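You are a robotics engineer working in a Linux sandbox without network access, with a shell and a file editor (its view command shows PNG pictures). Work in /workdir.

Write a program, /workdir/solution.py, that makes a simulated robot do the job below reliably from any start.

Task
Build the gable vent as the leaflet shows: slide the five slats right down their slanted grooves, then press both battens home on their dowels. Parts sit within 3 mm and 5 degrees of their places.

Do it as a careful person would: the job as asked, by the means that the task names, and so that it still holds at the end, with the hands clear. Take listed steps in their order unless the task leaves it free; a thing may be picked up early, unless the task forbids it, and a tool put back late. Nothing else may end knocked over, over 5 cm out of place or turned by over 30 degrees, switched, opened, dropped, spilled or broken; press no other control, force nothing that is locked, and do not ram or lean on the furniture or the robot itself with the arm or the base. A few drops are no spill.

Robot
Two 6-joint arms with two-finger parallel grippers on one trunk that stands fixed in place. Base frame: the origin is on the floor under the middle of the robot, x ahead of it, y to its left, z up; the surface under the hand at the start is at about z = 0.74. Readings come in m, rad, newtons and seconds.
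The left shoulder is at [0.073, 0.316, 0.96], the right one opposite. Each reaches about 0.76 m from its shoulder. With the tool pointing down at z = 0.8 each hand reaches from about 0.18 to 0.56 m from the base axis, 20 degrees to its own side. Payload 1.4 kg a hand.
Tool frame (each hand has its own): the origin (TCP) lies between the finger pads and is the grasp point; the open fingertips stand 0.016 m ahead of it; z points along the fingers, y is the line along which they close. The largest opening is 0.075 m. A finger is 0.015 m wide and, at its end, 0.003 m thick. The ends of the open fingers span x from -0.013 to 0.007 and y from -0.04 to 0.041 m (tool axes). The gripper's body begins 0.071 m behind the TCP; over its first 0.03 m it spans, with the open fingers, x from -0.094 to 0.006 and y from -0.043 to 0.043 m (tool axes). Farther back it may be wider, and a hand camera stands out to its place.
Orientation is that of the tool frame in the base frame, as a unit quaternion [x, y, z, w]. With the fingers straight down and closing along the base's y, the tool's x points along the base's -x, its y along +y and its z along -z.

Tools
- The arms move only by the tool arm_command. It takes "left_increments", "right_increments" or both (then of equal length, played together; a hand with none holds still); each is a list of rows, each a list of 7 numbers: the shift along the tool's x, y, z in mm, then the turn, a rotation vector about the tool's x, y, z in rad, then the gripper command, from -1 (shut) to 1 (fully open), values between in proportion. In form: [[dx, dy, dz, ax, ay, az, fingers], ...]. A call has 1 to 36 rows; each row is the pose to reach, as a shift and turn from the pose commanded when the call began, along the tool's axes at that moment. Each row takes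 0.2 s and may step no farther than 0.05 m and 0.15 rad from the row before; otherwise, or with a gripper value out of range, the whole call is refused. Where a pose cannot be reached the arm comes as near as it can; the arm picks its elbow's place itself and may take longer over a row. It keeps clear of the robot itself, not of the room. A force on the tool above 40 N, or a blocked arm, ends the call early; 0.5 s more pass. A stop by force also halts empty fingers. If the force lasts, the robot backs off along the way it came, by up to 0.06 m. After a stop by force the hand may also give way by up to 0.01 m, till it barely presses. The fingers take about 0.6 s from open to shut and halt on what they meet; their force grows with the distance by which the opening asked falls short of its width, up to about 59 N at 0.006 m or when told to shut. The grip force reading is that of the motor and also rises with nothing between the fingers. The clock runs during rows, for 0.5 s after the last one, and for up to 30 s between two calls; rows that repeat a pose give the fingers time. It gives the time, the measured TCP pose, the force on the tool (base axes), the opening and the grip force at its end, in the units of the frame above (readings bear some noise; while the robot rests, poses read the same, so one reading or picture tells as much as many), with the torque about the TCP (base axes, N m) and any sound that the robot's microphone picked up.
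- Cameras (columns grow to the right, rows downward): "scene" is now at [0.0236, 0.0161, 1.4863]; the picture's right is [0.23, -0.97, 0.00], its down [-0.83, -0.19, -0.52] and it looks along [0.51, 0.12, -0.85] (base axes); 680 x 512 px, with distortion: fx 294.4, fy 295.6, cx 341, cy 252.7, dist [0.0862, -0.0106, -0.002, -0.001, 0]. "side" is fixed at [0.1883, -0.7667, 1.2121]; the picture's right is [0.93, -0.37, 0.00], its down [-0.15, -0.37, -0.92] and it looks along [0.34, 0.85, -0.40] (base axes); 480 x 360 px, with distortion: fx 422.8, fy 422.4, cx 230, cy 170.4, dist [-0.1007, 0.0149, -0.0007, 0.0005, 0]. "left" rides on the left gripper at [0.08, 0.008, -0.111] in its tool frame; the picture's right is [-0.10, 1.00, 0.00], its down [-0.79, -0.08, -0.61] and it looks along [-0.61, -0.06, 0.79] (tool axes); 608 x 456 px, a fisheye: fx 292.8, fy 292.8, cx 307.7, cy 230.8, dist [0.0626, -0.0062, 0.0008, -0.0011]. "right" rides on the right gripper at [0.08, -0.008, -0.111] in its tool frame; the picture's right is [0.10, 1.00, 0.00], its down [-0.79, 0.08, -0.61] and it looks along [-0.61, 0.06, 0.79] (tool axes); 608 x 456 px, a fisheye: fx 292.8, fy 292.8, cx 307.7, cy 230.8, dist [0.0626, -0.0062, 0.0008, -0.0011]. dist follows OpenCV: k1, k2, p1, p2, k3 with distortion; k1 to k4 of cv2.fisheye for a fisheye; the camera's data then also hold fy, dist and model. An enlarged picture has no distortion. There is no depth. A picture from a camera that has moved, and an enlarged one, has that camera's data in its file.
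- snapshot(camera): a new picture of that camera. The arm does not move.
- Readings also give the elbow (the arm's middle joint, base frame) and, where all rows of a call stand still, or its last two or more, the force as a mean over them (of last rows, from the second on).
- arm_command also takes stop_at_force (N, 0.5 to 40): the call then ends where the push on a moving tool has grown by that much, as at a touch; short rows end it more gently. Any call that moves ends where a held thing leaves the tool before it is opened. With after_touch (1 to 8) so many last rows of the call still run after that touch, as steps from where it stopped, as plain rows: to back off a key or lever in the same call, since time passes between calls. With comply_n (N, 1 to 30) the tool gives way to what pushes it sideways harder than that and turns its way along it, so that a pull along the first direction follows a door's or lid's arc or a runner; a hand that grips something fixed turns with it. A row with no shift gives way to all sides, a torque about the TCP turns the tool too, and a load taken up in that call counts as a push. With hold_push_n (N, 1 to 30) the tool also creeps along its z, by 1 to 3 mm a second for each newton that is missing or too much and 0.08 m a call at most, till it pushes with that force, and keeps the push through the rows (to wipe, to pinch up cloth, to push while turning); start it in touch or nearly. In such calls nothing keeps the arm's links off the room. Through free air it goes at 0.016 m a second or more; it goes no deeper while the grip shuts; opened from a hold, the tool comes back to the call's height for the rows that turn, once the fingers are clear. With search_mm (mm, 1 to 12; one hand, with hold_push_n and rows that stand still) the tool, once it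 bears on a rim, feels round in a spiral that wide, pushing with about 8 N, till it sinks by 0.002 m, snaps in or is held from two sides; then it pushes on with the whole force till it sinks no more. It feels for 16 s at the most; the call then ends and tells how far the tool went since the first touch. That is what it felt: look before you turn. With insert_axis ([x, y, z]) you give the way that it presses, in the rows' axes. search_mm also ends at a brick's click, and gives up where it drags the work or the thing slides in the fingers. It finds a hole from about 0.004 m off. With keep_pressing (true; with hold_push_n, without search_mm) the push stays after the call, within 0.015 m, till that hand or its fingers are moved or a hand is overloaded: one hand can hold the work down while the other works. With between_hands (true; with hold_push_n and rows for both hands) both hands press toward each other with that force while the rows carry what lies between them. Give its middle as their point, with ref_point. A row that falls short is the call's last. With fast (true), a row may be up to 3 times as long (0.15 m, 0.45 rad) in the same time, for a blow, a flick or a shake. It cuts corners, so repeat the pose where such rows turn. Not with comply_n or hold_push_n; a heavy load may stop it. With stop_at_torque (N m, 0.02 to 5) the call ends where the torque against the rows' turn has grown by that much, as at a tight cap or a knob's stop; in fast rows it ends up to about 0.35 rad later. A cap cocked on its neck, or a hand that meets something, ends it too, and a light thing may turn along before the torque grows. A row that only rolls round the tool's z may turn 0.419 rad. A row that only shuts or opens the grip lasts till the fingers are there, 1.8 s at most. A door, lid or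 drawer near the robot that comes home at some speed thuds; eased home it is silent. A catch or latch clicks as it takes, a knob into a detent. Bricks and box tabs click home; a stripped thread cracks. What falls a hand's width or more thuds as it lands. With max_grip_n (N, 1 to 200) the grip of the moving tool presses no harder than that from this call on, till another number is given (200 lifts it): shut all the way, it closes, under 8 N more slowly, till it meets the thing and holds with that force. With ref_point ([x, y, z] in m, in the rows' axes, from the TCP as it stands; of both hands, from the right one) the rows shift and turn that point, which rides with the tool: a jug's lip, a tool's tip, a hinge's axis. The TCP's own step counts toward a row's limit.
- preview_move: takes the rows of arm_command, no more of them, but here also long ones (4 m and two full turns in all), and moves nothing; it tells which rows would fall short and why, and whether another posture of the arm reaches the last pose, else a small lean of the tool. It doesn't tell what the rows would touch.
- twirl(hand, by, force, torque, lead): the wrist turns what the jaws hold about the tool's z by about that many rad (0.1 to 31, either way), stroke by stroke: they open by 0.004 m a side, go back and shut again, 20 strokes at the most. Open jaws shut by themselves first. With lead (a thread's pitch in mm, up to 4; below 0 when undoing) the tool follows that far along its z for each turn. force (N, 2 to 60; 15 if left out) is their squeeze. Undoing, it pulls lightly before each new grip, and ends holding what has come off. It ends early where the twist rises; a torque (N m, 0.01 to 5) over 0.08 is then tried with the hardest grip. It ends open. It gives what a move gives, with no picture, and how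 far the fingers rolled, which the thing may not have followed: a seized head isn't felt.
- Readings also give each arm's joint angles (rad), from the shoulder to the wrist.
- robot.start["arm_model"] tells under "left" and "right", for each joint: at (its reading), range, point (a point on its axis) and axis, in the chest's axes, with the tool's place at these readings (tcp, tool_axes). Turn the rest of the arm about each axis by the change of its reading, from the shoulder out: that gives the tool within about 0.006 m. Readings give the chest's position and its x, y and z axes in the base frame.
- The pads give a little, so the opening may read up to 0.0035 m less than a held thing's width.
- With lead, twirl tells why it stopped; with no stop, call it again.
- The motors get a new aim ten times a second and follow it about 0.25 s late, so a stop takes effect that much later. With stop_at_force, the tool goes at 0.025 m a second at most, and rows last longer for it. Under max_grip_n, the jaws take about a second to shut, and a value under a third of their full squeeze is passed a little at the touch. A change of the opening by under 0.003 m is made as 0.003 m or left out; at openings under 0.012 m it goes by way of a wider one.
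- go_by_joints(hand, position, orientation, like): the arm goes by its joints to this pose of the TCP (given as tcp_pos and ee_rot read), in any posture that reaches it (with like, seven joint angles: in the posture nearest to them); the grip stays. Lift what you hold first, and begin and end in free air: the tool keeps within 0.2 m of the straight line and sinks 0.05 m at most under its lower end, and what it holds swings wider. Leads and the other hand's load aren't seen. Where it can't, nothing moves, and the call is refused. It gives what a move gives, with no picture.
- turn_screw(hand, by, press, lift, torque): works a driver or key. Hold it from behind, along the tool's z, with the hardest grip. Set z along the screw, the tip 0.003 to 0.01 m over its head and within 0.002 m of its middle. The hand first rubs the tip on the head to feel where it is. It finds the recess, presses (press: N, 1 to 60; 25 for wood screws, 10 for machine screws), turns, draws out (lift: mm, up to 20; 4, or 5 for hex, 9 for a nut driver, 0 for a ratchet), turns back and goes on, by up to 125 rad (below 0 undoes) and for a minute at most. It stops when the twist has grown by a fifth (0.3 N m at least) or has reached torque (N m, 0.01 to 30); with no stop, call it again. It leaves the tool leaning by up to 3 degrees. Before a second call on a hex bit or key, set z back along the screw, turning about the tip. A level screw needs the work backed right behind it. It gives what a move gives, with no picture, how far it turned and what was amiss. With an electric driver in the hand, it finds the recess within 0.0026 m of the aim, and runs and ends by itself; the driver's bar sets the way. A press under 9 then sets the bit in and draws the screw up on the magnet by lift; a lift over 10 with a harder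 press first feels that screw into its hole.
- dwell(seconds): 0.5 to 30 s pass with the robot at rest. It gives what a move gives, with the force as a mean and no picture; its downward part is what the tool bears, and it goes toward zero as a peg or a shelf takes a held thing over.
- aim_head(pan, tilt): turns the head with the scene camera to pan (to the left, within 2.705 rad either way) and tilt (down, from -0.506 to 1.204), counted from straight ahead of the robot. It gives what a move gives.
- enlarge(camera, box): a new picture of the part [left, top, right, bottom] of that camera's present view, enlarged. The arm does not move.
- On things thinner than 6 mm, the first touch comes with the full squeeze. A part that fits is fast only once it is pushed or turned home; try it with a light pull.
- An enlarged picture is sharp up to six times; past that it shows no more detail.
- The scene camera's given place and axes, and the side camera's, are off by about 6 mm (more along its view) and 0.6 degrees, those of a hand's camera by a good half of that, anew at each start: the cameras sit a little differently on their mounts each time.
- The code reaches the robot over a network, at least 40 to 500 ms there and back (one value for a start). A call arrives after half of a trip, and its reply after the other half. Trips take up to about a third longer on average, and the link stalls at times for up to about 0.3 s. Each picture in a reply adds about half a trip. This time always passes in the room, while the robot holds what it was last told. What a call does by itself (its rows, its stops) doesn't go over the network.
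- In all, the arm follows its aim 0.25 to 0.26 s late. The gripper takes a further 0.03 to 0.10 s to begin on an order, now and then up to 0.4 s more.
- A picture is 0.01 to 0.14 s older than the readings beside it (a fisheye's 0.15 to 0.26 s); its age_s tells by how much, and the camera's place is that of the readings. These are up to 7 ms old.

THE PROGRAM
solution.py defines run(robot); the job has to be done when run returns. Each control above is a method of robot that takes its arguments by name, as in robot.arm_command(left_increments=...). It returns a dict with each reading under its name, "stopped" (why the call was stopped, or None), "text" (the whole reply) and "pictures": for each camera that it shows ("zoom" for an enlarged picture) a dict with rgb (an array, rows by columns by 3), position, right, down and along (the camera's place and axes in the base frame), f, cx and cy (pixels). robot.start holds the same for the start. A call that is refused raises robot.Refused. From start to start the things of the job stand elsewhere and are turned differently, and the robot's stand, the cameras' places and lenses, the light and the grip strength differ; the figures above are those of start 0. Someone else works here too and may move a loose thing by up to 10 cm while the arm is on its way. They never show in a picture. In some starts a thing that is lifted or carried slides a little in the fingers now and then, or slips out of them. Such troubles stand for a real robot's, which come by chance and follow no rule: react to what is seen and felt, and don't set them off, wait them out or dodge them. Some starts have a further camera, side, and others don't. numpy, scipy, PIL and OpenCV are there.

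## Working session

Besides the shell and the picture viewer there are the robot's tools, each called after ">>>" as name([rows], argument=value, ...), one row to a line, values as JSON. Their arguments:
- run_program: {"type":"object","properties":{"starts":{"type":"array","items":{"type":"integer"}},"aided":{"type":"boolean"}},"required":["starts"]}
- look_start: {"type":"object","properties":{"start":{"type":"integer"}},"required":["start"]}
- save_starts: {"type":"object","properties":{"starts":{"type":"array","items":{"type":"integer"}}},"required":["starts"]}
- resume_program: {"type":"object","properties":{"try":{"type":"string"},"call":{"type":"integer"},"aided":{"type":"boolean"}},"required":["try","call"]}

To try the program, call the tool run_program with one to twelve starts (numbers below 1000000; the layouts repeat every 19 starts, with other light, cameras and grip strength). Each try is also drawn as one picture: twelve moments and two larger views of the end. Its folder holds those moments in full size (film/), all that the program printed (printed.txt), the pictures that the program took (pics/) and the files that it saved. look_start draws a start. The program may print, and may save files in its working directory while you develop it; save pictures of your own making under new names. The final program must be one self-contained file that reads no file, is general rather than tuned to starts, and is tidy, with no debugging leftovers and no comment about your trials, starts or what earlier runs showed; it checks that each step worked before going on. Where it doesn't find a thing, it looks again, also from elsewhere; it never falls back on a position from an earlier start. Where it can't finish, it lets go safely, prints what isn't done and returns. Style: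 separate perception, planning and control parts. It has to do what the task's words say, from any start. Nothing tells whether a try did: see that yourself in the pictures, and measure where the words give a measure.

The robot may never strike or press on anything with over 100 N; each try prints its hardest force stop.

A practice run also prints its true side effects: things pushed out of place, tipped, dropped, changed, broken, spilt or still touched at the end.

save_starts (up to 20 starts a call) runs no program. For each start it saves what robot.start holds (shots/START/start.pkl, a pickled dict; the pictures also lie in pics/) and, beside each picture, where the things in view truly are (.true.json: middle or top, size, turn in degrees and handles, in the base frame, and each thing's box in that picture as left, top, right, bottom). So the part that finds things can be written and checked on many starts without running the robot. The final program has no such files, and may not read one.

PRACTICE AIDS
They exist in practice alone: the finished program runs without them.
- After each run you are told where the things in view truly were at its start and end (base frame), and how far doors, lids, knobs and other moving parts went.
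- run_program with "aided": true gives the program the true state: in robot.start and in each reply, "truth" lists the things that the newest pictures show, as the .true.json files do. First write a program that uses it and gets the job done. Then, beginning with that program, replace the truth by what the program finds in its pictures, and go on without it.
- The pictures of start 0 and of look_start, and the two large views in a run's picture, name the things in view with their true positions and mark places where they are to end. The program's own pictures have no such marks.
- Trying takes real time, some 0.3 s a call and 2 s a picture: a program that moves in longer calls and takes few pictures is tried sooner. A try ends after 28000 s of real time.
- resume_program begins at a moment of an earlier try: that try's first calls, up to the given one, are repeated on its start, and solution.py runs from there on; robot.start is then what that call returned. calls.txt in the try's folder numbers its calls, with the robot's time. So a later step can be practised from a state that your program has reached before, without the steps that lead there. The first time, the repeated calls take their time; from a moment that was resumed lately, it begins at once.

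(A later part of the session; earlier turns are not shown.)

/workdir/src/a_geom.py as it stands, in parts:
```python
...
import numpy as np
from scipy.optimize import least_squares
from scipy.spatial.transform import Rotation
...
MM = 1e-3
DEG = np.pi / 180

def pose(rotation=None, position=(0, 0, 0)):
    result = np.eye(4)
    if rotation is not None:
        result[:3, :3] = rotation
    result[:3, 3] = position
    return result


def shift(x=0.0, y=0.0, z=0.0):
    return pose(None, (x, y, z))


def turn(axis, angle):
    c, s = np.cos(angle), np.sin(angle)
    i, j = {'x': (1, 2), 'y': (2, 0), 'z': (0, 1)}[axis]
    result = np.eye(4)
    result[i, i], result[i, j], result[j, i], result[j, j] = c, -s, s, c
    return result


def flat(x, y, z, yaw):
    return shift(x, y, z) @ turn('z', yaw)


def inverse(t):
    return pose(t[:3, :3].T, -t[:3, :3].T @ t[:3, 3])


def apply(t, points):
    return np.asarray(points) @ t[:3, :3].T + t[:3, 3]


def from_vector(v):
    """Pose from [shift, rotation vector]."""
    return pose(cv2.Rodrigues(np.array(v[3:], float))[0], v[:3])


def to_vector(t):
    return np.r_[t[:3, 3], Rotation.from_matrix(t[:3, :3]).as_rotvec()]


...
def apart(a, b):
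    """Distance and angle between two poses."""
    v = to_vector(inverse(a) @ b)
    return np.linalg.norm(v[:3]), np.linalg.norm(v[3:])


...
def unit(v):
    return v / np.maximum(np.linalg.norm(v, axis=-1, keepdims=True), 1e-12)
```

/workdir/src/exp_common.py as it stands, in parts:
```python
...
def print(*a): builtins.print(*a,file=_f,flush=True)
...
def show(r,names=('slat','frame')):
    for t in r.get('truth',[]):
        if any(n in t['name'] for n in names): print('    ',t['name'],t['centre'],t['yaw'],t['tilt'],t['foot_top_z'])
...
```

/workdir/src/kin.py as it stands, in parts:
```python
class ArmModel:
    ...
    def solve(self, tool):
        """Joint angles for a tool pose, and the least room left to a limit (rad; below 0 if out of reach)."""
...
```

View /workdir/v/a.png

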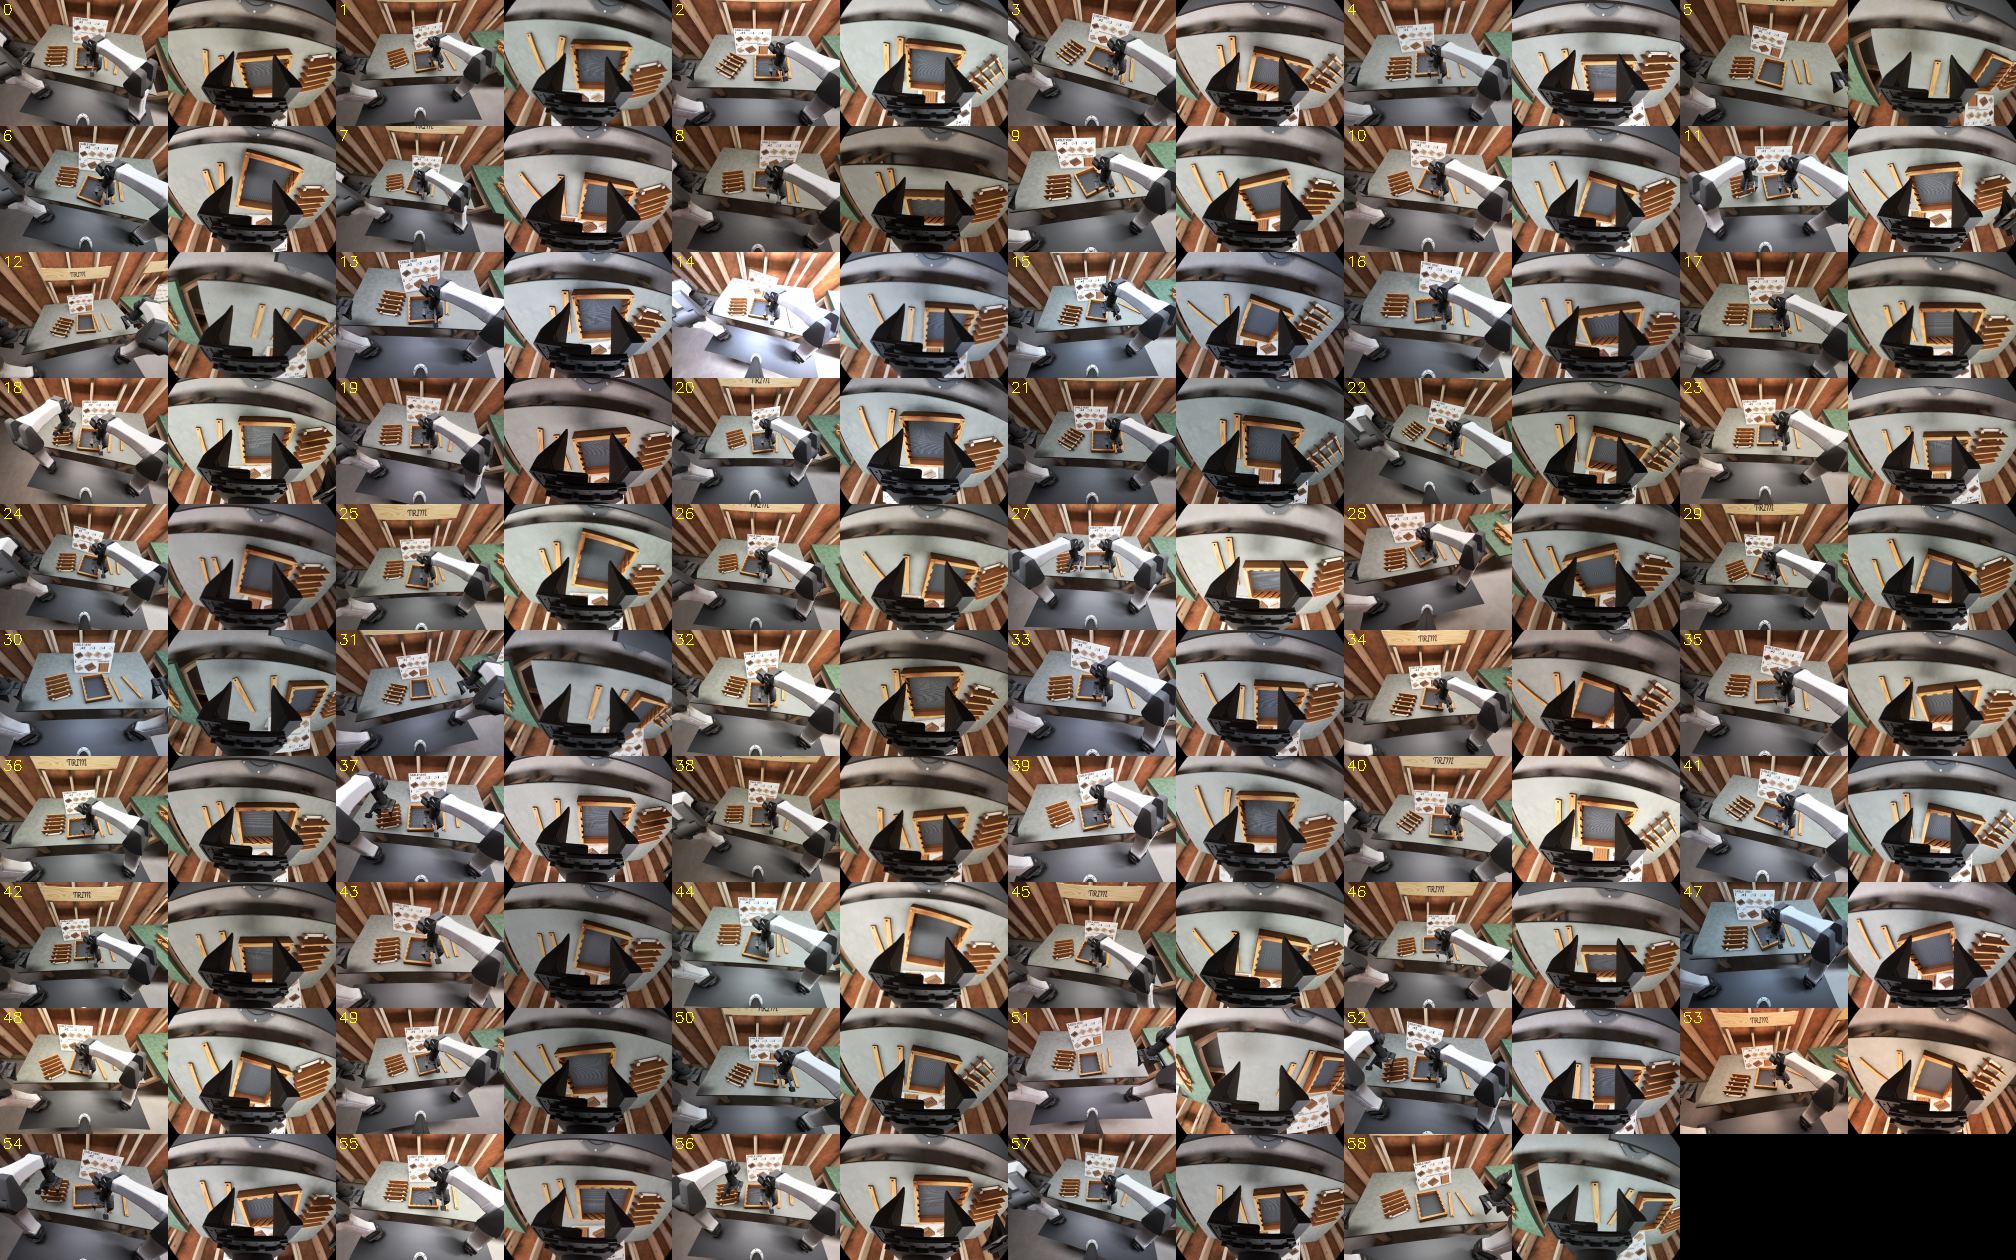

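```bash
cd /workdir; sed -i 's/^from scipy.optimize import least_squares$/from scipy.spatial import ConvexHull/' src/a_geom.py; cat > src/b_parts.py <<'EOF'

# =============================================================================
# The kit's parts and the robot's own shape
# =============================================================================

BENCH_Z = 0.74
# Frame axes: origin in the middle of its top, x along the slats, grooves falling toward +y.
FRAME_SIZE = np.array([254.0, 305.0, 63.5]) * MM
FRAME_TOP = BENCH_Z + FRAME_SIZE[2]
WALL = 19 * MM
GROOVE_DEPTH, GROOVE_PITCH, GROOVES = 7 * MM, 46 * MM, 5
DOWEL_X, DOWEL_Y, DOWEL_HEIGHT = 120 * MM, 141.7 * MM, 14.5 * MM
SLAT_SIZE = np.array([228.0, 9.5, 70.0]) * MM
BATTEN_SIZE = np.array([32.0, 305.0, 16.0]) * MM
RACK_PITCH, RACK_SLAT_Z, RACK_SLOT_DEPTH = 55 * MM, BENCH_Z + 47 * MM, 22 * MM
AXES = np.eye(3)


def slat_seat(groove):
    """A seated slat in the frame's axes: its z points up the groove."""
    return shift(0, -83.3 * MM + groove * GROOVE_PITCH, -29.6 * MM) @ turn('x', 45 * DEG)


def batten_seat(stile):
    return shift(stile * DOWEL_X, 0, BATTEN_SIZE[2] / 2)


def rack_slot(slot):
    return shift(y=(slot - 2) * RACK_PITCH)


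def box_corners(low, high):
    return np.array(list(itertools.product(*zip(low, high))))


class Solid:
    """A convex piece of matter, for tests of sight lines and of clearance."""

    def __init__(self, corners):
        self.corners = np.asarray(corners, float)
        planes = np.unique(np.round(ConvexHull(self.corners).equations, 6), axis=0)
        self.normals, self.offsets = planes[:, :3], planes[:, 3]

    def distance(self, points):
        """Never more than the true distance; below 0 inside."""
        return (points @ self.normals.T + self.offsets).max(-1)

    def hides(self, eye, points, margin):
        """Whether the solid, grown by margin, stands between the eye and each point."""
        start = self.normals @ eye + self.offsets - margin
        if start.max() < 0:
            return np.zeros(len(points), bool)
        slope = (points - eye) @ self.normals.T
        slope[np.abs(slope) < 1e-12] = 1e-12
        crossing = -start / slope
        enters = np.where(slope < 0, crossing, 0).max(1)
        leaves = np.where(slope > 0, crossing, 1).min(1)
        return np.maximum(enters, 0) < np.minimum(leaves, 1)


class Shape:
    """Points along a part's edges, each with the two faces that meet there, and the part's solids."""

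    SPACING = 3 * MM

    def __init__(self):
        self.solids = []
        self.edges = 0
        self.samples = np.zeros((0, 15))

    def add_edge(self, a, b, face1, face2, bevel=0.0, trust=1.0):
        a, b = np.array(a, float), np.array(b, float)
        length = np.linalg.norm(b - a)
        count = max(2, int(length / self.SPACING) - 1)
        end = min(3 * MM / length, 0.35)
        points = a + np.linspace(end, 1 - end, count)[:, None] * (b - a)
        common = np.r_[(b - a) / length, unit(np.array(face1, float)), unit(np.array(face2, float)),
                       bevel, trust, self.edges]
        self.samples = np.vstack([self.samples, np.c_[points, np.tile(common, (count, 1))]])
        self.edges += 1

    def add_box(self, size, bevel):
        half = np.asarray(size) / 2
        for along in range(3):
            i, j = (along + 1) % 3, (along + 2) % 3
            for si, sj in itertools.product((-1, 1), repeat=2):
                middle = si * half[i] * AXES[i] + sj * half[j] * AXES[j]
                self.add_edge(middle - half[along] * AXES[along], middle + half[along] * AXES[along],
                              si * AXES[i], sj * AXES[j], bevel)
        self.solids.append(Solid(box_corners(-half, half)))
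        return self

    def joined(self, other, place):
        """This shape with another one fixed to it."""
        result, extra = Shape(), other.samples.copy()
        extra[:, :3] = apply(place, extra[:, :3])
        extra[:, 3:12] = (extra[:, 3:12].reshape(-1, 3) @ place[:3, :3].T).reshape(-1, 9)
        extra[:, 14] += self.edges
        result.samples, result.edges = np.vstack([self.samples, extra]), self.edges + other.edges
        result.solids = self.solids + [Solid(apply(place, solid.corners)) for solid in other.solids]
        return result


def frame_shape():
    shape = Shape()
    (wide, long, _), high = FRAME_SIZE / 2, FRAME_SIZE[2]
    inner, rail, back, mesh = wide - WALL, long - WALL, wide - WALL + GROOVE_DEPTH, -59.6 * MM
    x, y, z = AXES
    for s in (-1, 1):
        shape.add_edge((s * wide, -long, 0), (s * wide, long, 0), z, s * x)
        shape.add_edge((s * wide, -long, -high), (s * wide, long, -high), s * x, -z, trust=0.4)
        shape.add_edge((s * inner, -rail, mesh), (s * inner, rail, mesh), -s * x, -z, trust=0.4)
        shape.add_edge((-inner, s * long, 0), (inner, s * long, 0), z, s * y, 1 * MM)
        shape.add_edge((-inner, s * rail, 0), (inner, s * rail, 0), z, -s * y, 1 * MM)
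        shape.add_edge((-wide, s * long, -high), (wide, s * long, -high), s * y, -z, trust=0.4)
        shape.add_edge((-inner, s * rail, mesh), (inner, s * rail, mesh), -s * y, -z, trust=0.4)
        for t in (-1, 1):
            shape.add_edge((s * wide, t * long, 0), (s * wide, t * long, -high), s * x, t * y)
            shape.add_edge((s * inner, t * long, 0), (s * wide, t * long, 0), z, t * y)
        land = -rail
        for groove in range(GROOVES):
            near, lip = np.array([-125.6, -104.0]) * MM + groove * GROOVE_PITCH
            shape.add_edge((s * inner, land, 0), (s * inner, near, 0), z, -s * x, 1 * MM)
            shape.add_edge((s * back, near, 0), (s * back, lip, 0), z, -s * x)
            shape.add_edge((s * inner, lip, 0), (s * back, lip, 0), z, -y - z)
            shape.add_edge((s * inner, lip + 5.5 * MM, -7 * MM), (s * inner, lip + 48 * MM, -49.5 * MM),
                           -s * x, -y - z, trust=0.4)
            land = lip
        shape.add_edge((s * inner, land, 0), (s * inner, rail, 0), z, -s * x, 1 * MM)
        shape.solids.append(Solid(box_corners((s * inner, -long, -high), (s * wide, long, 0))))
        shape.solids.append(Solid(box_corners((-inner, s * rail, -high), (inner, s * long, 0))))
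    return shape


def rack_shape():
    """The pale rack only hides things; it is found by the slats that stand in it."""
    shape, foot = Shape(), BENCH_Z - RACK_SLAT_Z
    for s in (-1, 1):
        shape.solids.append(Solid(box_corners((s * 64 * MM, -135 * MM, foot), (s * 85 * MM, 135 * MM, foot + 34 * MM))))
    return shape


FRAME = frame_shape()
SLAT = Shape().add_box(SLAT_SIZE, 1.2 * MM)
BATTEN = Shape().add_box(BATTEN_SIZE, 1.2 * MM)
RACK = rack_shape()


def loaded_rack(slots):
    shape = RACK
    for slot in slots:
        shape = shape.joined(SLAT, rack_slot(slot))
    return shape


def gripper_solids(opening):
    """Fingers, body, wrist and camera in the tool's axes."""
    solids = [Solid(box_corners((-95, -45, -112), (8, 45, -71)) * MM),
              Solid(box_corners((-78, -34, -200), (-10, 34, -112)) * MM),
              Solid(box_corners((-10, -20, -165), (100, 20, -113)) * MM)]
    for s in (-1, 1):
        sections = ((16, -13, 3), (-20, -36, 8), (-71, -94, 22))
        for pair in (sections[:2], sections[1:]):
            solids.append(Solid([(x * MM, s * (opening / 2 + y * MM), z * MM) for z, heel, thick in pair
                                 for x in (heel, 7) for y in (0, thick)]))
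    return solids

EOF
cat > src/c_vision.py <<'EOF'

# =============================================================================
# Perception: fitting the parts' edges to pictures
# =============================================================================

class Estimate:
    """A pose with its uncertainty: spreads of shift and turn along its own axes, 0 where it is known."""

    def __init__(self, place, spread=(0,) * 6):
        self.prior, self.pose = place.copy(), place.copy()
        self.spread = np.array(spread, float)
        self.free = np.flatnonzero(self.spread)

    def deviation(self):
        return to_vector(inverse(self.prior) @ self.pose)[self.free] / self.spread[self.free]

    def nudge(self, steps):
        vector = np.zeros(6)
        vector[self.free] = steps * self.spread[self.free]
        self.pose = self.pose @ from_vector(vector)

    def motion(self, points):
        """How points that ride on this pose move for one spread of each free direction: N x 3 x free."""
        axes = self.pose[:3, :3].T
        arms = points - self.pose[:3, 3]
        columns = [np.broadcast_to(axes[i], points.shape) if i < 3 else np.cross(axes[i - 3], arms) for i in self.free]
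        return np.stack(columns, -1) * self.spread[self.free]


def spreads(distance, angle):
    return (distance,) * 3 + (angle,) * 3


def on_bench(distance, angle):
    return distance, distance, 0, 0, 0, angle


class Body(Estimate):
    def __init__(self, shape, place, spread=(0,) * 6):
        super().__init__(place, spread)
        self.shape = shape


def smoothstep(value, low, high):
    return np.clip((value - low) / (high - low), 0, 1)


class Picture:
    """One picture with its lens. `screens` are (pose, solid) pairs of the robot that may block the view."""

    DIRECTIONS = 16

    def __init__(self, data, screens=()):
        self.reported = pose(Rotation.from_matrix(np.c_[data['right'], data['down'], data['along']]).as_matrix(),
                             data['position'])
        self.camera = Estimate(self.reported)
        self.screens = list(screens)
        self.focal = np.array([data['f'], data.get('fy', data['f'])])
        self.centre = np.array([data['cx'], data['cy']])
        self.model, self.dist = data.get('model'), data.get('dist')
        self.rgb = cv2.GaussianBlur(np.asarray(data['rgb'], np.float32), (0, 0), 0.6)
        self.size = np.array(self.rgb.shape[1::-1])
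        self.planes = np.dstack([self.rgb, self._woodiness()])
        self._maps = {}

    def _woodiness(self):
        red, blue = self.rgb[..., 0], self.rgb[..., 2]
        warmth = (red - blue) / (red + blue + 12)
        lit = warmth[(red + blue > 120) & (red < 250)]
        neutral = np.clip(np.percentile(lit, 15), -0.2, 0.2) if lit.size > 500 else 0.0
        return np.maximum(smoothstep(warmth - neutral, 0.10, 0.26), smoothstep(red, 246, 253))

    def project(self, points):
        """Pixels of points given in the camera's axes."""
        x, y, z = np.moveaxis(points, -1, 0)
        if self.model == 'fisheye':
            radius = np.maximum(np.hypot(x, y), 1e-9)
            angle = np.minimum(np.arctan2(radius, z), 1.5)
            scale = angle * np.polyval([*self.dist[3::-1], 1], angle ** 2) / radius
            return np.stack([x * scale, y * scale], -1) * self.focal + self.centre
        x, y = x / np.maximum(z, 1e-3), y / np.maximum(z, 1e-3)
        if self.model is not None:
            k1, k2, p1, p2, k3 = self.dist
            r2 = np.minimum(x * x + y * y, 4.0)
            scale = 1 + r2 * (k1 + r2 * (k2 + r2 * k3))
            x, y = (x * scale + 2 * p1 * x * y + p2 * (r2 + 2 * x * x),
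                    y * scale + p1 * (r2 + 2 * y * y) + 2 * p2 * x * y)
        return np.stack([x, y], -1) * self.focal + self.centre

    def pixels(self, points):
        return self.project(apply(inverse(self.camera.pose), points))

    def shows(self, pixels, border=5):
        inside = np.all((pixels > border) & (pixels < self.size - 1 - border), -1)
        if self.model == 'fisheye':
            inside &= np.linalg.norm(pixels - self.centre, axis=-1) < 1.1 * self.focal[0]
        return inside

    def sample(self, pixels):
        pixels = pixels.astype(np.float32)
        return cv2.remap(self.planes, pixels[..., 0], pixels[..., 1], cv2.INTER_LINEAR, borderMode=cv2.BORDER_REPLICATE)

    def edge_maps(self, blur):
        """For each direction, how well a wooden edge that faces that way is seen within about `blur` pixels."""
        if 0 not in self._maps:
            small = cv2.resize(self.planes, None, fx=0.5, fy=0.5, interpolation=cv2.INTER_AREA)
            maps = []
            for angle in np.arange(self.DIRECTIONS) * 2 * np.pi / self.DIRECTIONS:
                def moved(image, across, along=0.0):
                    offset = np.array([[np.cos(angle), -np.sin(angle)], [np.sin(angle), np.cos(angle)]]) @ (across, along)
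                    return cv2.warpAffine(image, np.c_[np.eye(2), -offset], small.shape[1::-1],
                                          borderMode=cv2.BORDER_REPLICATE)
                inner, outer = moved(small, -1), moved(small, 1)
                strength = edge_strength(inner, outer, inner, outer)
                maps.append(np.minimum(np.minimum(moved(strength, 0, -2), moved(strength, 0, 2)), strength))
            self._maps[0] = np.array(maps)
        if blur not in self._maps:
            reach = 2 * int(blur / 4) + 1
            disc = cv2.getStructuringElement(cv2.MORPH_ELLIPSE, (reach, reach))
            self._maps[blur] = np.array([cv2.GaussianBlur(cv2.dilate(m, disc), (0, 0), blur / 3) for m in self._maps[0]])
        return self._maps[blur]


def edge_strength(inner, outer, further_in, further_out):
    """0 to 1: a step in colour with wood on its inner side and something else, or darker wood, outside."""
    step = outer[..., :3] - inner[..., :3]
    contrast = np.sqrt((step ** 2).sum(-1)) / ((inner[..., 0] + outer[..., 0]) / 2 + 50)
    toward_brighter_wood = further_out[..., 3] * (step[..., 0] > 0)
    return contrast ** 2 / (contrast ** 2 + 0.16 ** 2) * (0.1 + 0.9 * further_in[..., 3]) * (1 - 0.45 * toward_brighter_wood)


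class Outline:
    """The edges of one body that one picture should show."""

    def __init__(self, picture, body, bodies):
        self.picture, self.body = picture, body
        eye = picture.camera.pose[:3, 3]
        samples = body.shape.samples
        points = apply(body.pose, samples[:, :3])
        tangent, face1, face2 = (samples[:, i:i + 3] @ body.pose[:3, :3].T for i in (3, 6, 9))
        sight = unit(points - eye)
        facing1, facing2 = -(face1 * sight).sum(1), -(face2 * sight).sum(1)
        crease = (facing1 > 0.04) & (facing2 > 0.04)
        lighter = np.maximum(face1[:, 2], 0) - np.maximum(face2[:, 2], 0)
        keep = np.where(crease, np.abs(lighter) > 0.4, np.maximum(facing1, facing2) > 0.04)
        # On a bevel the edge is seen at the outer border of a silhouette and near the dark border of a crease.
        on_face2 = np.where(crease, np.where(lighter > 0, 0.75, 0.25), (facing1 > facing2) == (facing1 + facing2 > 0))
        on_face2 = on_face2[:, None]
        points = points - samples[:, 12:13] * (on_face2 * face1 + (1 - on_face2) * face2)
        outward = np.where(crease[:, None], (face2 - face1) * np.sign(lighter)[:, None], face1 + face2)
        pixels = picture.pixels(points)
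        keep &= picture.shows(pixels) & ((points - eye) @ picture.camera.pose[:3, 2] > 0.02)
        keep &= np.abs((tangent * sight).sum(1)) < 0.97
        index = np.flatnonzero(keep)
        for place, solid, margin in ([(b.pose, s, -1.5 * MM if b is body else -0.3 * MM) for b in bodies for s in b.shape.solids]
                                     + [(p, s, 2 * MM) for p, s in picture.screens]):
            back = inverse(place)
            index = index[~solid.hides(apply(back, eye), apply(back, points[index]), margin)]
        self.points, self.pixels = points[index], pixels[index]
        self.trust, self.edge = samples[index, 13], samples[index, 14].astype(int)
        self.lens = np.stack([picture.pixels(self.points + 0.1 * MM * axis) - self.pixels for axis in AXES], -1) / (0.1 * MM)
        self.along = unit(np.einsum('nij,nj->ni', self.lens, tangent[index]))
        self.across = self.along[:, ::-1] * (1, -1)
        self.across *= np.where(np.einsum('ni,nij,nj->n', self.across, self.lens, outward[index]) < 0, -1, 1)[:, None]

    def flow(self, estimate):
        """Pixels moved for one spread of each free direction of an estimate: N x 2 x free."""
        sign = 1 if estimate is self.body else -1 if estimate is self.picture.camera else 0
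        return sign * self.lens @ estimate.motion(self.points)

    def measure(self, reach):
        """Finds the nearest good edge across each point: sets its `offset` in pixels and its `strength`."""
        steps = np.arange(-2 * reach - 5, 2 * reach + 6) / 2
        line = self.pixels[:, None] + steps[None, :, None] * self.across[:, None]
        profile = sum(self.picture.sample(line + side * self.along[:, None]) for side in (-1.5, 0, 1.5)) / 3
        strength = edge_strength(profile[:, 2:-6], profile[:, 6:-2], profile[:, :-8], profile[:, 8:])
        slope = np.linalg.norm(profile[:, 6:-2, :3] - profile[:, 2:-6, :3], axis=-1)
        before, at, after = slope[:, :-2], slope[:, 1:-1], slope[:, 2:]
        steps, strength = steps[5:-5], strength[:, 1:-1] * ((at >= before) & (at > after))
        best = np.argmax(strength * np.sqrt(at) * np.exp(-0.5 * (steps / (0.7 * reach)) ** 2), 1)
        pick = np.arange(len(best)), best
        curve = np.minimum(before[pick] - 2 * at[pick] + after[pick], -1e-6)
        self.offset = steps[best] + np.clip(0.25 * (before[pick] - after[pick]) / curve, -0.25, 0.25)
        self.strength = strength[pick]
        return self

    def agreement(self):
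        return smoothstep(self.strength, 0.08, 0.4) * np.exp(-0.5 * (self.offset / 1.2) ** 2)


class Scene:
    """Pictures and bodies whose poses are estimated together."""

    def __init__(self, pictures, bodies):
        self.pictures, self.bodies = list(pictures), list(bodies)

    def outlines(self, bodies=None, pictures=None):
        found = [Outline(picture, body, self.bodies) for picture in pictures or self.pictures
                 for body in bodies or self.bodies if len(body.shape.samples)]
        return [outline for outline in found if len(outline.points)]

    def support(self, bodies=None, pictures=None):
        """The share of the expected edges that the pictures bear out, and the number of points expected."""
        outlines = [outline.measure(2) for outline in self.outlines(bodies, pictures)]
        expected = sum(outline.trust.sum() for outline in outlines)
        return sum(outline.trust @ outline.agreement() for outline in outlines) / max(expected, 1), expected

    def refine(self, estimates=None, bodies=None, pictures=None, reaches=(5, 4, 3, 2, 2)):
        """Robust least squares on the distances between expected and seen edges."""
        if estimates is None:
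            estimates = self.bodies + list({id(p.camera): p.camera for p in self.pictures}.values())
        estimates = [estimate for estimate in estimates if len(estimate.free)]
        bounds = np.cumsum([0] + [len(estimate.free) for estimate in estimates])
        for reach in reaches:
            outlines = [outline.measure(reach) for outline in self.outlines(bodies, pictures)]
            if not outlines or not estimates:
                return
            slopes = np.vstack([np.hstack([np.einsum('ni,nij->nj', o.across, o.flow(e)) for e in estimates])
                                for o in outlines])
            offsets = np.concatenate([o.offset for o in outlines])
            # Points of one edge share their errors, so a long edge counts for less than its length.
            weights = np.concatenate([o.strength * o.trust / np.sqrt(np.bincount(o.edge)[o.edge]) for o in outlines]) * 4
            deviation = np.concatenate([estimate.deviation() for estimate in estimates])
            step = np.zeros(bounds[-1])
            for scale in (0.6 * reach, 0.4 * reach, 0.3 * reach):
                weighted = slopes.T * (weights / (1 + ((offsets - slopes @ step) / scale) ** 2))
                information = weighted @ slopes + np.eye(len(step))
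                step = np.linalg.solve(information, weighted @ offsets - deviation)
            covariance = np.linalg.inv(information)
            for estimate, low, high in zip(estimates, bounds, bounds[1:]):
                estimate.nudge(step[low:high])
                estimate.doubt = np.zeros(6)
                estimate.doubt[estimate.free] = np.sqrt(np.diag(covariance))[low:high] * estimate.spread[estimate.free]

    def search(self, estimate, bodies=None, pictures=None, seed=0):
        """Seeks one estimate within its whole spread with a swarm of guesses, then refines the best of them."""
        random = np.random.default_rng(seed)
        outlines = self.outlines(bodies, pictures)
        if not outlines:
            return
        thin = max(1, sum(len(o.points) for o in outlines) // 250)
        pieces = []
        for o in outlines:
            direction = np.arctan2(o.across[::thin, 1], o.across[::thin, 0]) / (2 * np.pi) * Picture.DIRECTIONS
            pieces.append((o.picture, o.pixels[::thin], o.flow(estimate)[::thin], o.trust[::thin],
                           np.round(direction).astype(int) % Picture.DIRECTIONS))
        total = sum(piece[3].sum() for piece in pieces)
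        deviation = estimate.deviation()

        def merit(guesses, blur):
            result = -0.003 * ((guesses + deviation) ** 2).sum(1)
            for picture, pixels, flow, trust, direction in pieces:
                maps = picture.edge_maps(blur)
                moved = (pixels.ravel() + guesses @ flow.reshape(-1, flow.shape[2]).T).reshape(len(guesses), -1, 2)
                cells = np.clip((moved / 2 + 0.25).astype(int), 0, np.array(maps.shape[:0:-1]) - 1)
                result = result + maps[direction, cells[..., 1], cells[..., 0]] @ trust / total
            return result

        flows = np.vstack([piece[2].reshape(-1, len(deviation)) for piece in pieces])
        metric = 2 * flows.T @ flows / len(flows)
        guesses = np.vstack([np.zeros(len(deviation)), random.normal(size=(3000, len(deviation))) * 1.2 - deviation])
        for blur, kept in ((12, 80), (12, 60), (6, 50), (6, 40), (6, 30), (3, 20), (3, 12), (3, 4)):
            ranked = guesses[np.argsort(-merit(guesses, blur))[:400]]
            leaders = distinct(ranked, metric, blur / 2 if kept > 4 else 3, kept)
            scatter = np.linalg.cholesky(np.linalg.inv(metric / (blur / 3) ** 2 + 2 * np.eye(len(metric))))
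            offspring = np.repeat(leaders, 1600 // len(leaders), 0)
            guesses = np.vstack([leaders, offspring + random.normal(size=offspring.shape) @ scatter.T])
        start, results = estimate.pose, []
        for leader in leaders:
            estimate.pose = start
            estimate.nudge(leader)
            self.refine([estimate], bodies, pictures, reaches=(6, 4, 2))
            results.append((self.support(bodies, pictures)[0] - 0.003 * (estimate.deviation() ** 2).sum(), estimate.pose))
        estimate.pose = max(results, key=lambda result: result[0])[1]


def distinct(ranked, metric, distance, count):
    """The first `count` of the ranked vectors that lie at least `distance` apart."""
    kept = []
    while len(ranked) and len(kept) < count:
        kept.append(ranked[0])
        gaps = ranked - ranked[0]
        ranked = ranked[np.einsum('ni,ij,nj->n', gaps, metric, gaps) > distance ** 2]
    return np.array(kept)

EOF
cat > dev.py <<'EOF'
import os,json,pickle,glob,time
os.environ['OMP_NUM_THREADS']='1';os.environ['OPENBLAS_NUM_THREADS']='1'
_src=''.join(open(f).read() for f in sorted(glob.glob('/workdir/src/[a-z]_*.py')))
open('/workdir/lib.py','w').write(_src)
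from lib import *
np.set_printoptions(precision=2,suppress=True,linewidth=200)
def truth(s):
    T={}
    for f in glob.glob(f'shots/{s}/pics/*.true.json'):
        for t in json.load(open(f))['things']: T[(t['name'],tuple(t['centre']))]=t
    return [t for k,t in sorted(T.items())]
def tp(t): return flat(*t['centre'],t['yaw']*DEG)
def load(f):
    d=json.load(open(f[:-4]+'.json'));d['rgb']=cv2.imread(f)[...,::-1];return d
def draw(scene,pic,S=2,bodies=None):
    im=cv2.resize(np.clip(pic.rgb[...,::-1],0,255).astype('u1'),None,fx=S,fy=S,interpolation=cv2.INTER_CUBIC)
    for o in scene.outlines(bodies,[pic]):
        o.measure(2)
        for p,a in zip(o.pixels,o.agreement()):
            cv2.circle(im,tuple((((p+.5)*S-.5)*16).astype(int)),int(10*S),(0,255,0) if a>.5 else (255,0,255),-1,cv2.LINE_AA,4)
    return im
def tile(ims,cols,out='v/a.png'):
    H=max(i.shape[0] for i in ims);W=max(i.shape[1] for i in ims);rows=(len(ims)+cols-1)//cols
    M=np.zeros((rows*H,cols*W,3),np.uint8)
    for k,i in enumerate(ims): M[(k//cols)*H:(k//cols)*H+i.shape[0],(k%cols)*W:(k%cols)*W+i.shape[1]]=i
    cv2.imwrite(out,M)
def mmdeg(v): return np.r_[v[:3]*1000,v[3:]/DEG]
def rpose(r,s): return pose(Rotation.from_quat(r[s+'_ee_rot']).as_matrix(),r[s+'_tcp_pos'])
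EOF
cp src/kin.py src/d_kin.py
cat > t1.py <<'EOF'
from dev import *
ims=[]
for s in range(0,59):
    d=pickle.load(open(f'shots/{s}/start.pkl','rb'));T=truth(s)
    F=tp([t for t in T if t['name']=='vent frame'][0]);F[2,3]=FRAME_TOP
    K=tp([t for t in T if t['name']=='slat rack'][0]);K[2,3]=RACK_SLAT_Z
    bodies=[Body(FRAME,F,on_bench(.0004,.3*DEG)),Body(loaded_rack(range(5)),K,on_bench(.0004,.3*DEG))]+[Body(BATTEN,tp(t),on_bench(.0004,.3*DEG)) for t in T if 'batten' in t['name']]
    t0=time.time()
    tool=rpose(d,'right')
    p=Picture(d['pictures']['right'],[(tool,x) for x in gripper_solids(.075)]);p.camera=Estimate(p.reported,spreads(.008,2.5*DEG))
    sc=Scene([p],bodies);sc.search(p.camera);sc.refine()
    true=p.camera.pose@inverse(p.reported)@tool
    print(s,'%.1f'%(time.time()-t0),np.array(sc.support()),mmdeg(to_vector(inverse(tool)@true)),mmdeg(p.camera.doubt))
    if s in(0,1,14,47): ims.append(draw(sc,p,1.6))
tile(ims,2)
EOF
python3 t1.py
```

```text
0 0.5 [   0.91 1594.6 ] [-1.58 -5.18 -4.3   1.41  0.86 -0.08] [0.75 0.63 0.35 0.09 0.07 0.04]
1 0.5 [   0.91 1917.4 ] [-0.96 -0.02 -1.1   2.9   0.21 -3.08] [0.65 0.51 0.27 0.07 0.06 0.04]
2 0.6 [   0.91 2008.8 ] [-0.29 -4.95  1.57  2.58 -0.45 -1.42] [0.67 0.54 0.31 0.07 0.07 0.05]
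3 0.6 [   0.92 1882.2 ] [-2.06 -5.    1.78  1.99  1.74  3.49] [0.7  0.59 0.41 0.08 0.07 0.04]
4 0.4 [   0.89 1171.8 ] [-8.78 -3.84  2.76  0.74  3.1   5.2 ] [0.82 0.89 0.39 0.13 0.08 0.04]
5 0.5 [   0.9 1429.4] [-1.61 11.78 -5.64 -2.85  3.11 -2.31] [0.76 0.78 0.95 0.09 0.09 0.05]
6 0.5 [   0.94 1776.8 ] [-3.69  2.35  0.69  0.23 -1.51  1.3 ] [0.64 0.53 0.29 0.07 0.07 0.04]
7 0.6 [   0.94 1689.8 ] [-7.07  1.86 10.64  0.66  0.9   1.84] [0.65 0.51 0.33 0.07 0.06 0.04]
8 0.4 [   0.91 1275.8 ] [ -4.93 -11.59   0.32   4.13   0.74   1.03] [0.82 0.72 0.48 0.1  0.08 0.04]
9 0.5 [   0.9 1955.6] [-3.02  5.5   6.15 -0.12 -2.83 -0.6 ] [0.67 0.5  0.3  0.07 0.06 0.04]
10 0.5 [   0.91 1914.  ] [ 3.01 -4.33 -0.69  0.97  1.32 -1.56] [0.63 0.57 0.33 0.08 0.06 0.04]
11 0.6 [   0.83 2147.  ] [ 0.34  5.21  1.43 -0.21 -2.38  2.57] [0.68 0.55 0.28 0.07 0.06 0.04]
12 0.5 [   0.89 1679.6 ] [ 4.26 -7.99  2.7   2.59 -1.75 -1.85] [0.85 0.91 1.14 0.11 0.11 0.06]
13 0.5 [   0.86 1889.6 ] [-4.96  1.98  3.93 -0.51 -2.83  1.59] [0.73 0.49 0.31 0.07 0.08 0.05]
14 0.5 [   0.85 1724.8 ] [-2.78 -7.12 -0.03  2.07  1.49  1.23] [0.75 0.67 0.39 0.09 0.08 0.04]
15 0.5 [   0.92 2148.4 ] [ 1.45  0.13  0.87  0.98  0.14 -3.41] [0.74 0.66 0.36 0.08 0.06 0.04]
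16 0.5 [   0.91 1867.4 ] [ 1.13 -7.84  6.04  1.68  0.29  1.37] [0.7  0.49 0.34 0.07 0.07 0.04]
17 0.4 [   0.86 1474.2 ] [ -1.41 -12.1    2.03   1.21   3.71   1.95] [0.8  0.61 0.38 0.08 0.08 0.04]
18 0.4 [   0.86 2086.2 ] [-0.28  6.18  2.02  0.25 -2.33 -1.33] [0.68 0.53 0.3  0.07 0.07 0.04]
19 0.5 [   0.93 1698.2 ] [-7.91 -4.48  8.01  1.08  0.65 -0.35] [0.7  0.47 0.33 0.06 0.07 0.04]
20 0.6 [   0.96 1755.8 ] [-8.2  -3.36  2.    3.15  0.44 -3.18] [0.59 0.47 0.24 0.06 0.06 0.04]
21 0.5 [   0.94 1981.6 ] [-6.55 -2.78  8.78  2.69 -0.76 -1.54] [0.61 0.48 0.29 0.06 0.06 0.04]
22 0.5 [   0.92 1885.  ] [ 0.12 -8.38  6.24  1.96  1.78  3.3 ] [0.68 0.57 0.42 0.07 0.07 0.04]
23 0.4 [   0.9 1639. ] [ 2.12 -4.05 -4.34  0.27  2.6   5.06] [0.89 0.81 0.42 0.1  0.08 0.05]
24 0.4 [   0.88 1662.6 ] [ -0.35 -13.3    3.69   2.84   3.62  -2.22] [0.77 0.65 0.39 0.08 0.07 0.04]
25 0.5 [   0.92 1856.4 ] [ 1.88  1.2   0.73  0.04 -1.22  0.97] [0.67 0.57 0.31 0.08 0.07 0.04]
26 0.5 [   0.89 1952.8 ] [ 1.3  -3.6   2.93  0.43  1.33  2.16] [0.68 0.56 0.39 0.07 0.06 0.04]
27 0.5 [   0.83 1746.4 ] [-4.   -8.15  5.54  2.97  1.13  1.23] [0.73 0.52 0.35 0.07 0.07 0.04]
28 0.6 [   0.91 1997.2 ] [ 2.4   5.25  1.55 -0.4  -3.12 -0.79] [0.63 0.5  0.3  0.06 0.06 0.04]
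29 0.5 [   0.93 1882.8 ] [ 1.76 -3.15 -1.96  0.41  1.26 -1.58] [0.62 0.59 0.32 0.08 0.06 0.04]
30 0.4 [   0.93 1600.4 ] [-0.06 -2.01  0.91  0.77 -2.24  1.76] [0.79 0.71 0.76 0.08 0.08 0.04]
31 0.5 [   0.89 1591.  ] [  8.8  -11.39  -0.36   2.78  -1.95  -1.92] [0.8  0.81 1.08 0.1  0.1  0.05]
32 0.4 [   0.87 1842.6 ] [ 2.03  4.11  0.65 -0.74 -2.8   1.86] [0.73 0.49 0.28 0.07 0.08 0.05]
33 0.5 [   0.92 1771.  ] [ 1.66 -2.99 -3.16  1.64  1.65  1.08] [0.68 0.58 0.33 0.08 0.07 0.04]
34 0.7 [   0.91 1760.2 ] [-3.4   1.21 -2.3   1.    0.29 -3.12] [0.68 0.65 0.34 0.09 0.06 0.04]
35 0.5 [   0.86 1860.6 ] [-0.96 -3.51  3.11  1.42  0.19  1.32] [0.75 0.53 0.35 0.07 0.07 0.04]
36 0.5 [   0.91 1389.6 ] [ -5.93 -10.83  -0.95   1.74   3.15   2.28] [0.79 0.62 0.34 0.08 0.08 0.04]
37 0.5 [   0.86 2009.4 ] [-0.77  3.79 -1.9   0.27 -2.28 -0.99] [0.67 0.51 0.31 0.07 0.06 0.04]
38 0.5 [   0.89 1858.8 ] [ 0.82 -1.35  2.3   1.09  0.98 -0.12] [0.79 0.53 0.37 0.07 0.08 0.04]
39 0.5 [   0.93 1782.  ] [-5.65  1.79 -4.94  2.77  0.27 -3.28] [0.63 0.52 0.25 0.07 0.06 0.04]
40 0.5 [   0.87 2075.8 ] [-1.31  0.48  4.33  2.67 -0.12 -1.95] [0.67 0.54 0.31 0.07 0.07 0.05]
41 0.4 [   0.9 1750. ] [ 0.47 -5.44 -4.87  2.04  1.74  3.56] [0.81 0.7  0.48 0.1  0.09 0.04]
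42 0.4 [   0.92 1277.8 ] [-5.57 -4.96 -1.13  0.57  2.45  5.11] [0.79 0.78 0.39 0.11 0.08 0.04]
43 0.4 [   0.87 1574.4 ] [ -7.94 -14.91   4.93   2.62   3.32  -2.3 ] [0.82 0.72 0.39 0.09 0.08 0.04]
44 0.5 [   0.82 1788.8 ] [-3.8  -0.03  4.23  0.29 -1.35  0.78] [0.7  0.59 0.29 0.08 0.07 0.04]
45 0.4 [   0.93 1541.  ] [-9.22 -3.44 10.42  0.69  0.84  1.61] [0.66 0.52 0.34 0.07 0.06 0.04]
46 0.4 [   0.91 1482.8 ] [ -1.43 -11.38  -1.85   4.     0.63   1.68] [0.86 0.76 0.49 0.1  0.08 0.04]
47 0.6 [   0.89 1940.4 ] [-3.59  4.51  9.27 -0.93 -2.73 -0.6 ] [0.64 0.5  0.3  0.07 0.06 0.04]
48 0.4 [   0.92 1855.6 ] [ 0.92 -1.16 -0.99  0.7   0.98 -1.34] [0.62 0.56 0.31 0.07 0.06 0.04]
49 0.6 [   0.9 2111.2] [ 2.18  4.98 -2.49 -0.49 -2.42  2.39] [0.6  0.48 0.26 0.06 0.06 0.04]
50 0.5 [   0.84 2161.6 ] [-2.5   3.87  1.07  0.84 -4.06 -1.55] [0.85 0.66 0.34 0.08 0.08 0.05]
51 0.3 [   0.94 1292.8 ] [ 2.13 -3.39  1.98  0.77 -2.    1.05] [0.8  0.98 1.06 0.1  0.1  0.07]
52 0.4 [   0.91 1728.2 ] [-1.45 -5.21  1.61  1.9   1.68  1.45] [0.68 0.59 0.33 0.08 0.07 0.04]
53 0.5 [   0.83 2027.  ] [-5.1   0.01  3.24  1.06  0.16 -3.07] [0.79 0.72 0.39 0.09 0.07 0.04]
54 0.4 [   0.92 1913.  ] [ 3.14 -6.41  1.74  1.55 -0.12  1.41] [0.71 0.49 0.34 0.06 0.07 0.04]
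55 0.5 [   0.89 1817.6 ] [-0.2  -4.33  1.65  1.39  3.8   1.78] [0.81 0.67 0.37 0.08 0.08 0.04]
56 0.5 [   0.89 2030.6 ] [ 0.69  4.15  3.84  0.12 -2.33 -1.29] [0.66 0.48 0.31 0.07 0.06 0.04]
57 0.4 [   0.95 1645.6 ] [-2.22 -3.91 -0.76  1.11  1.1   0.07] [0.79 0.58 0.4  0.08 0.08 0.04]
58 0.4 [   0.9 1561.6] [-2.34  1.86 -4.27  0.15  2.32 -3.26] [0.71 0.66 0.91 0.08 0.09 0.05]
```

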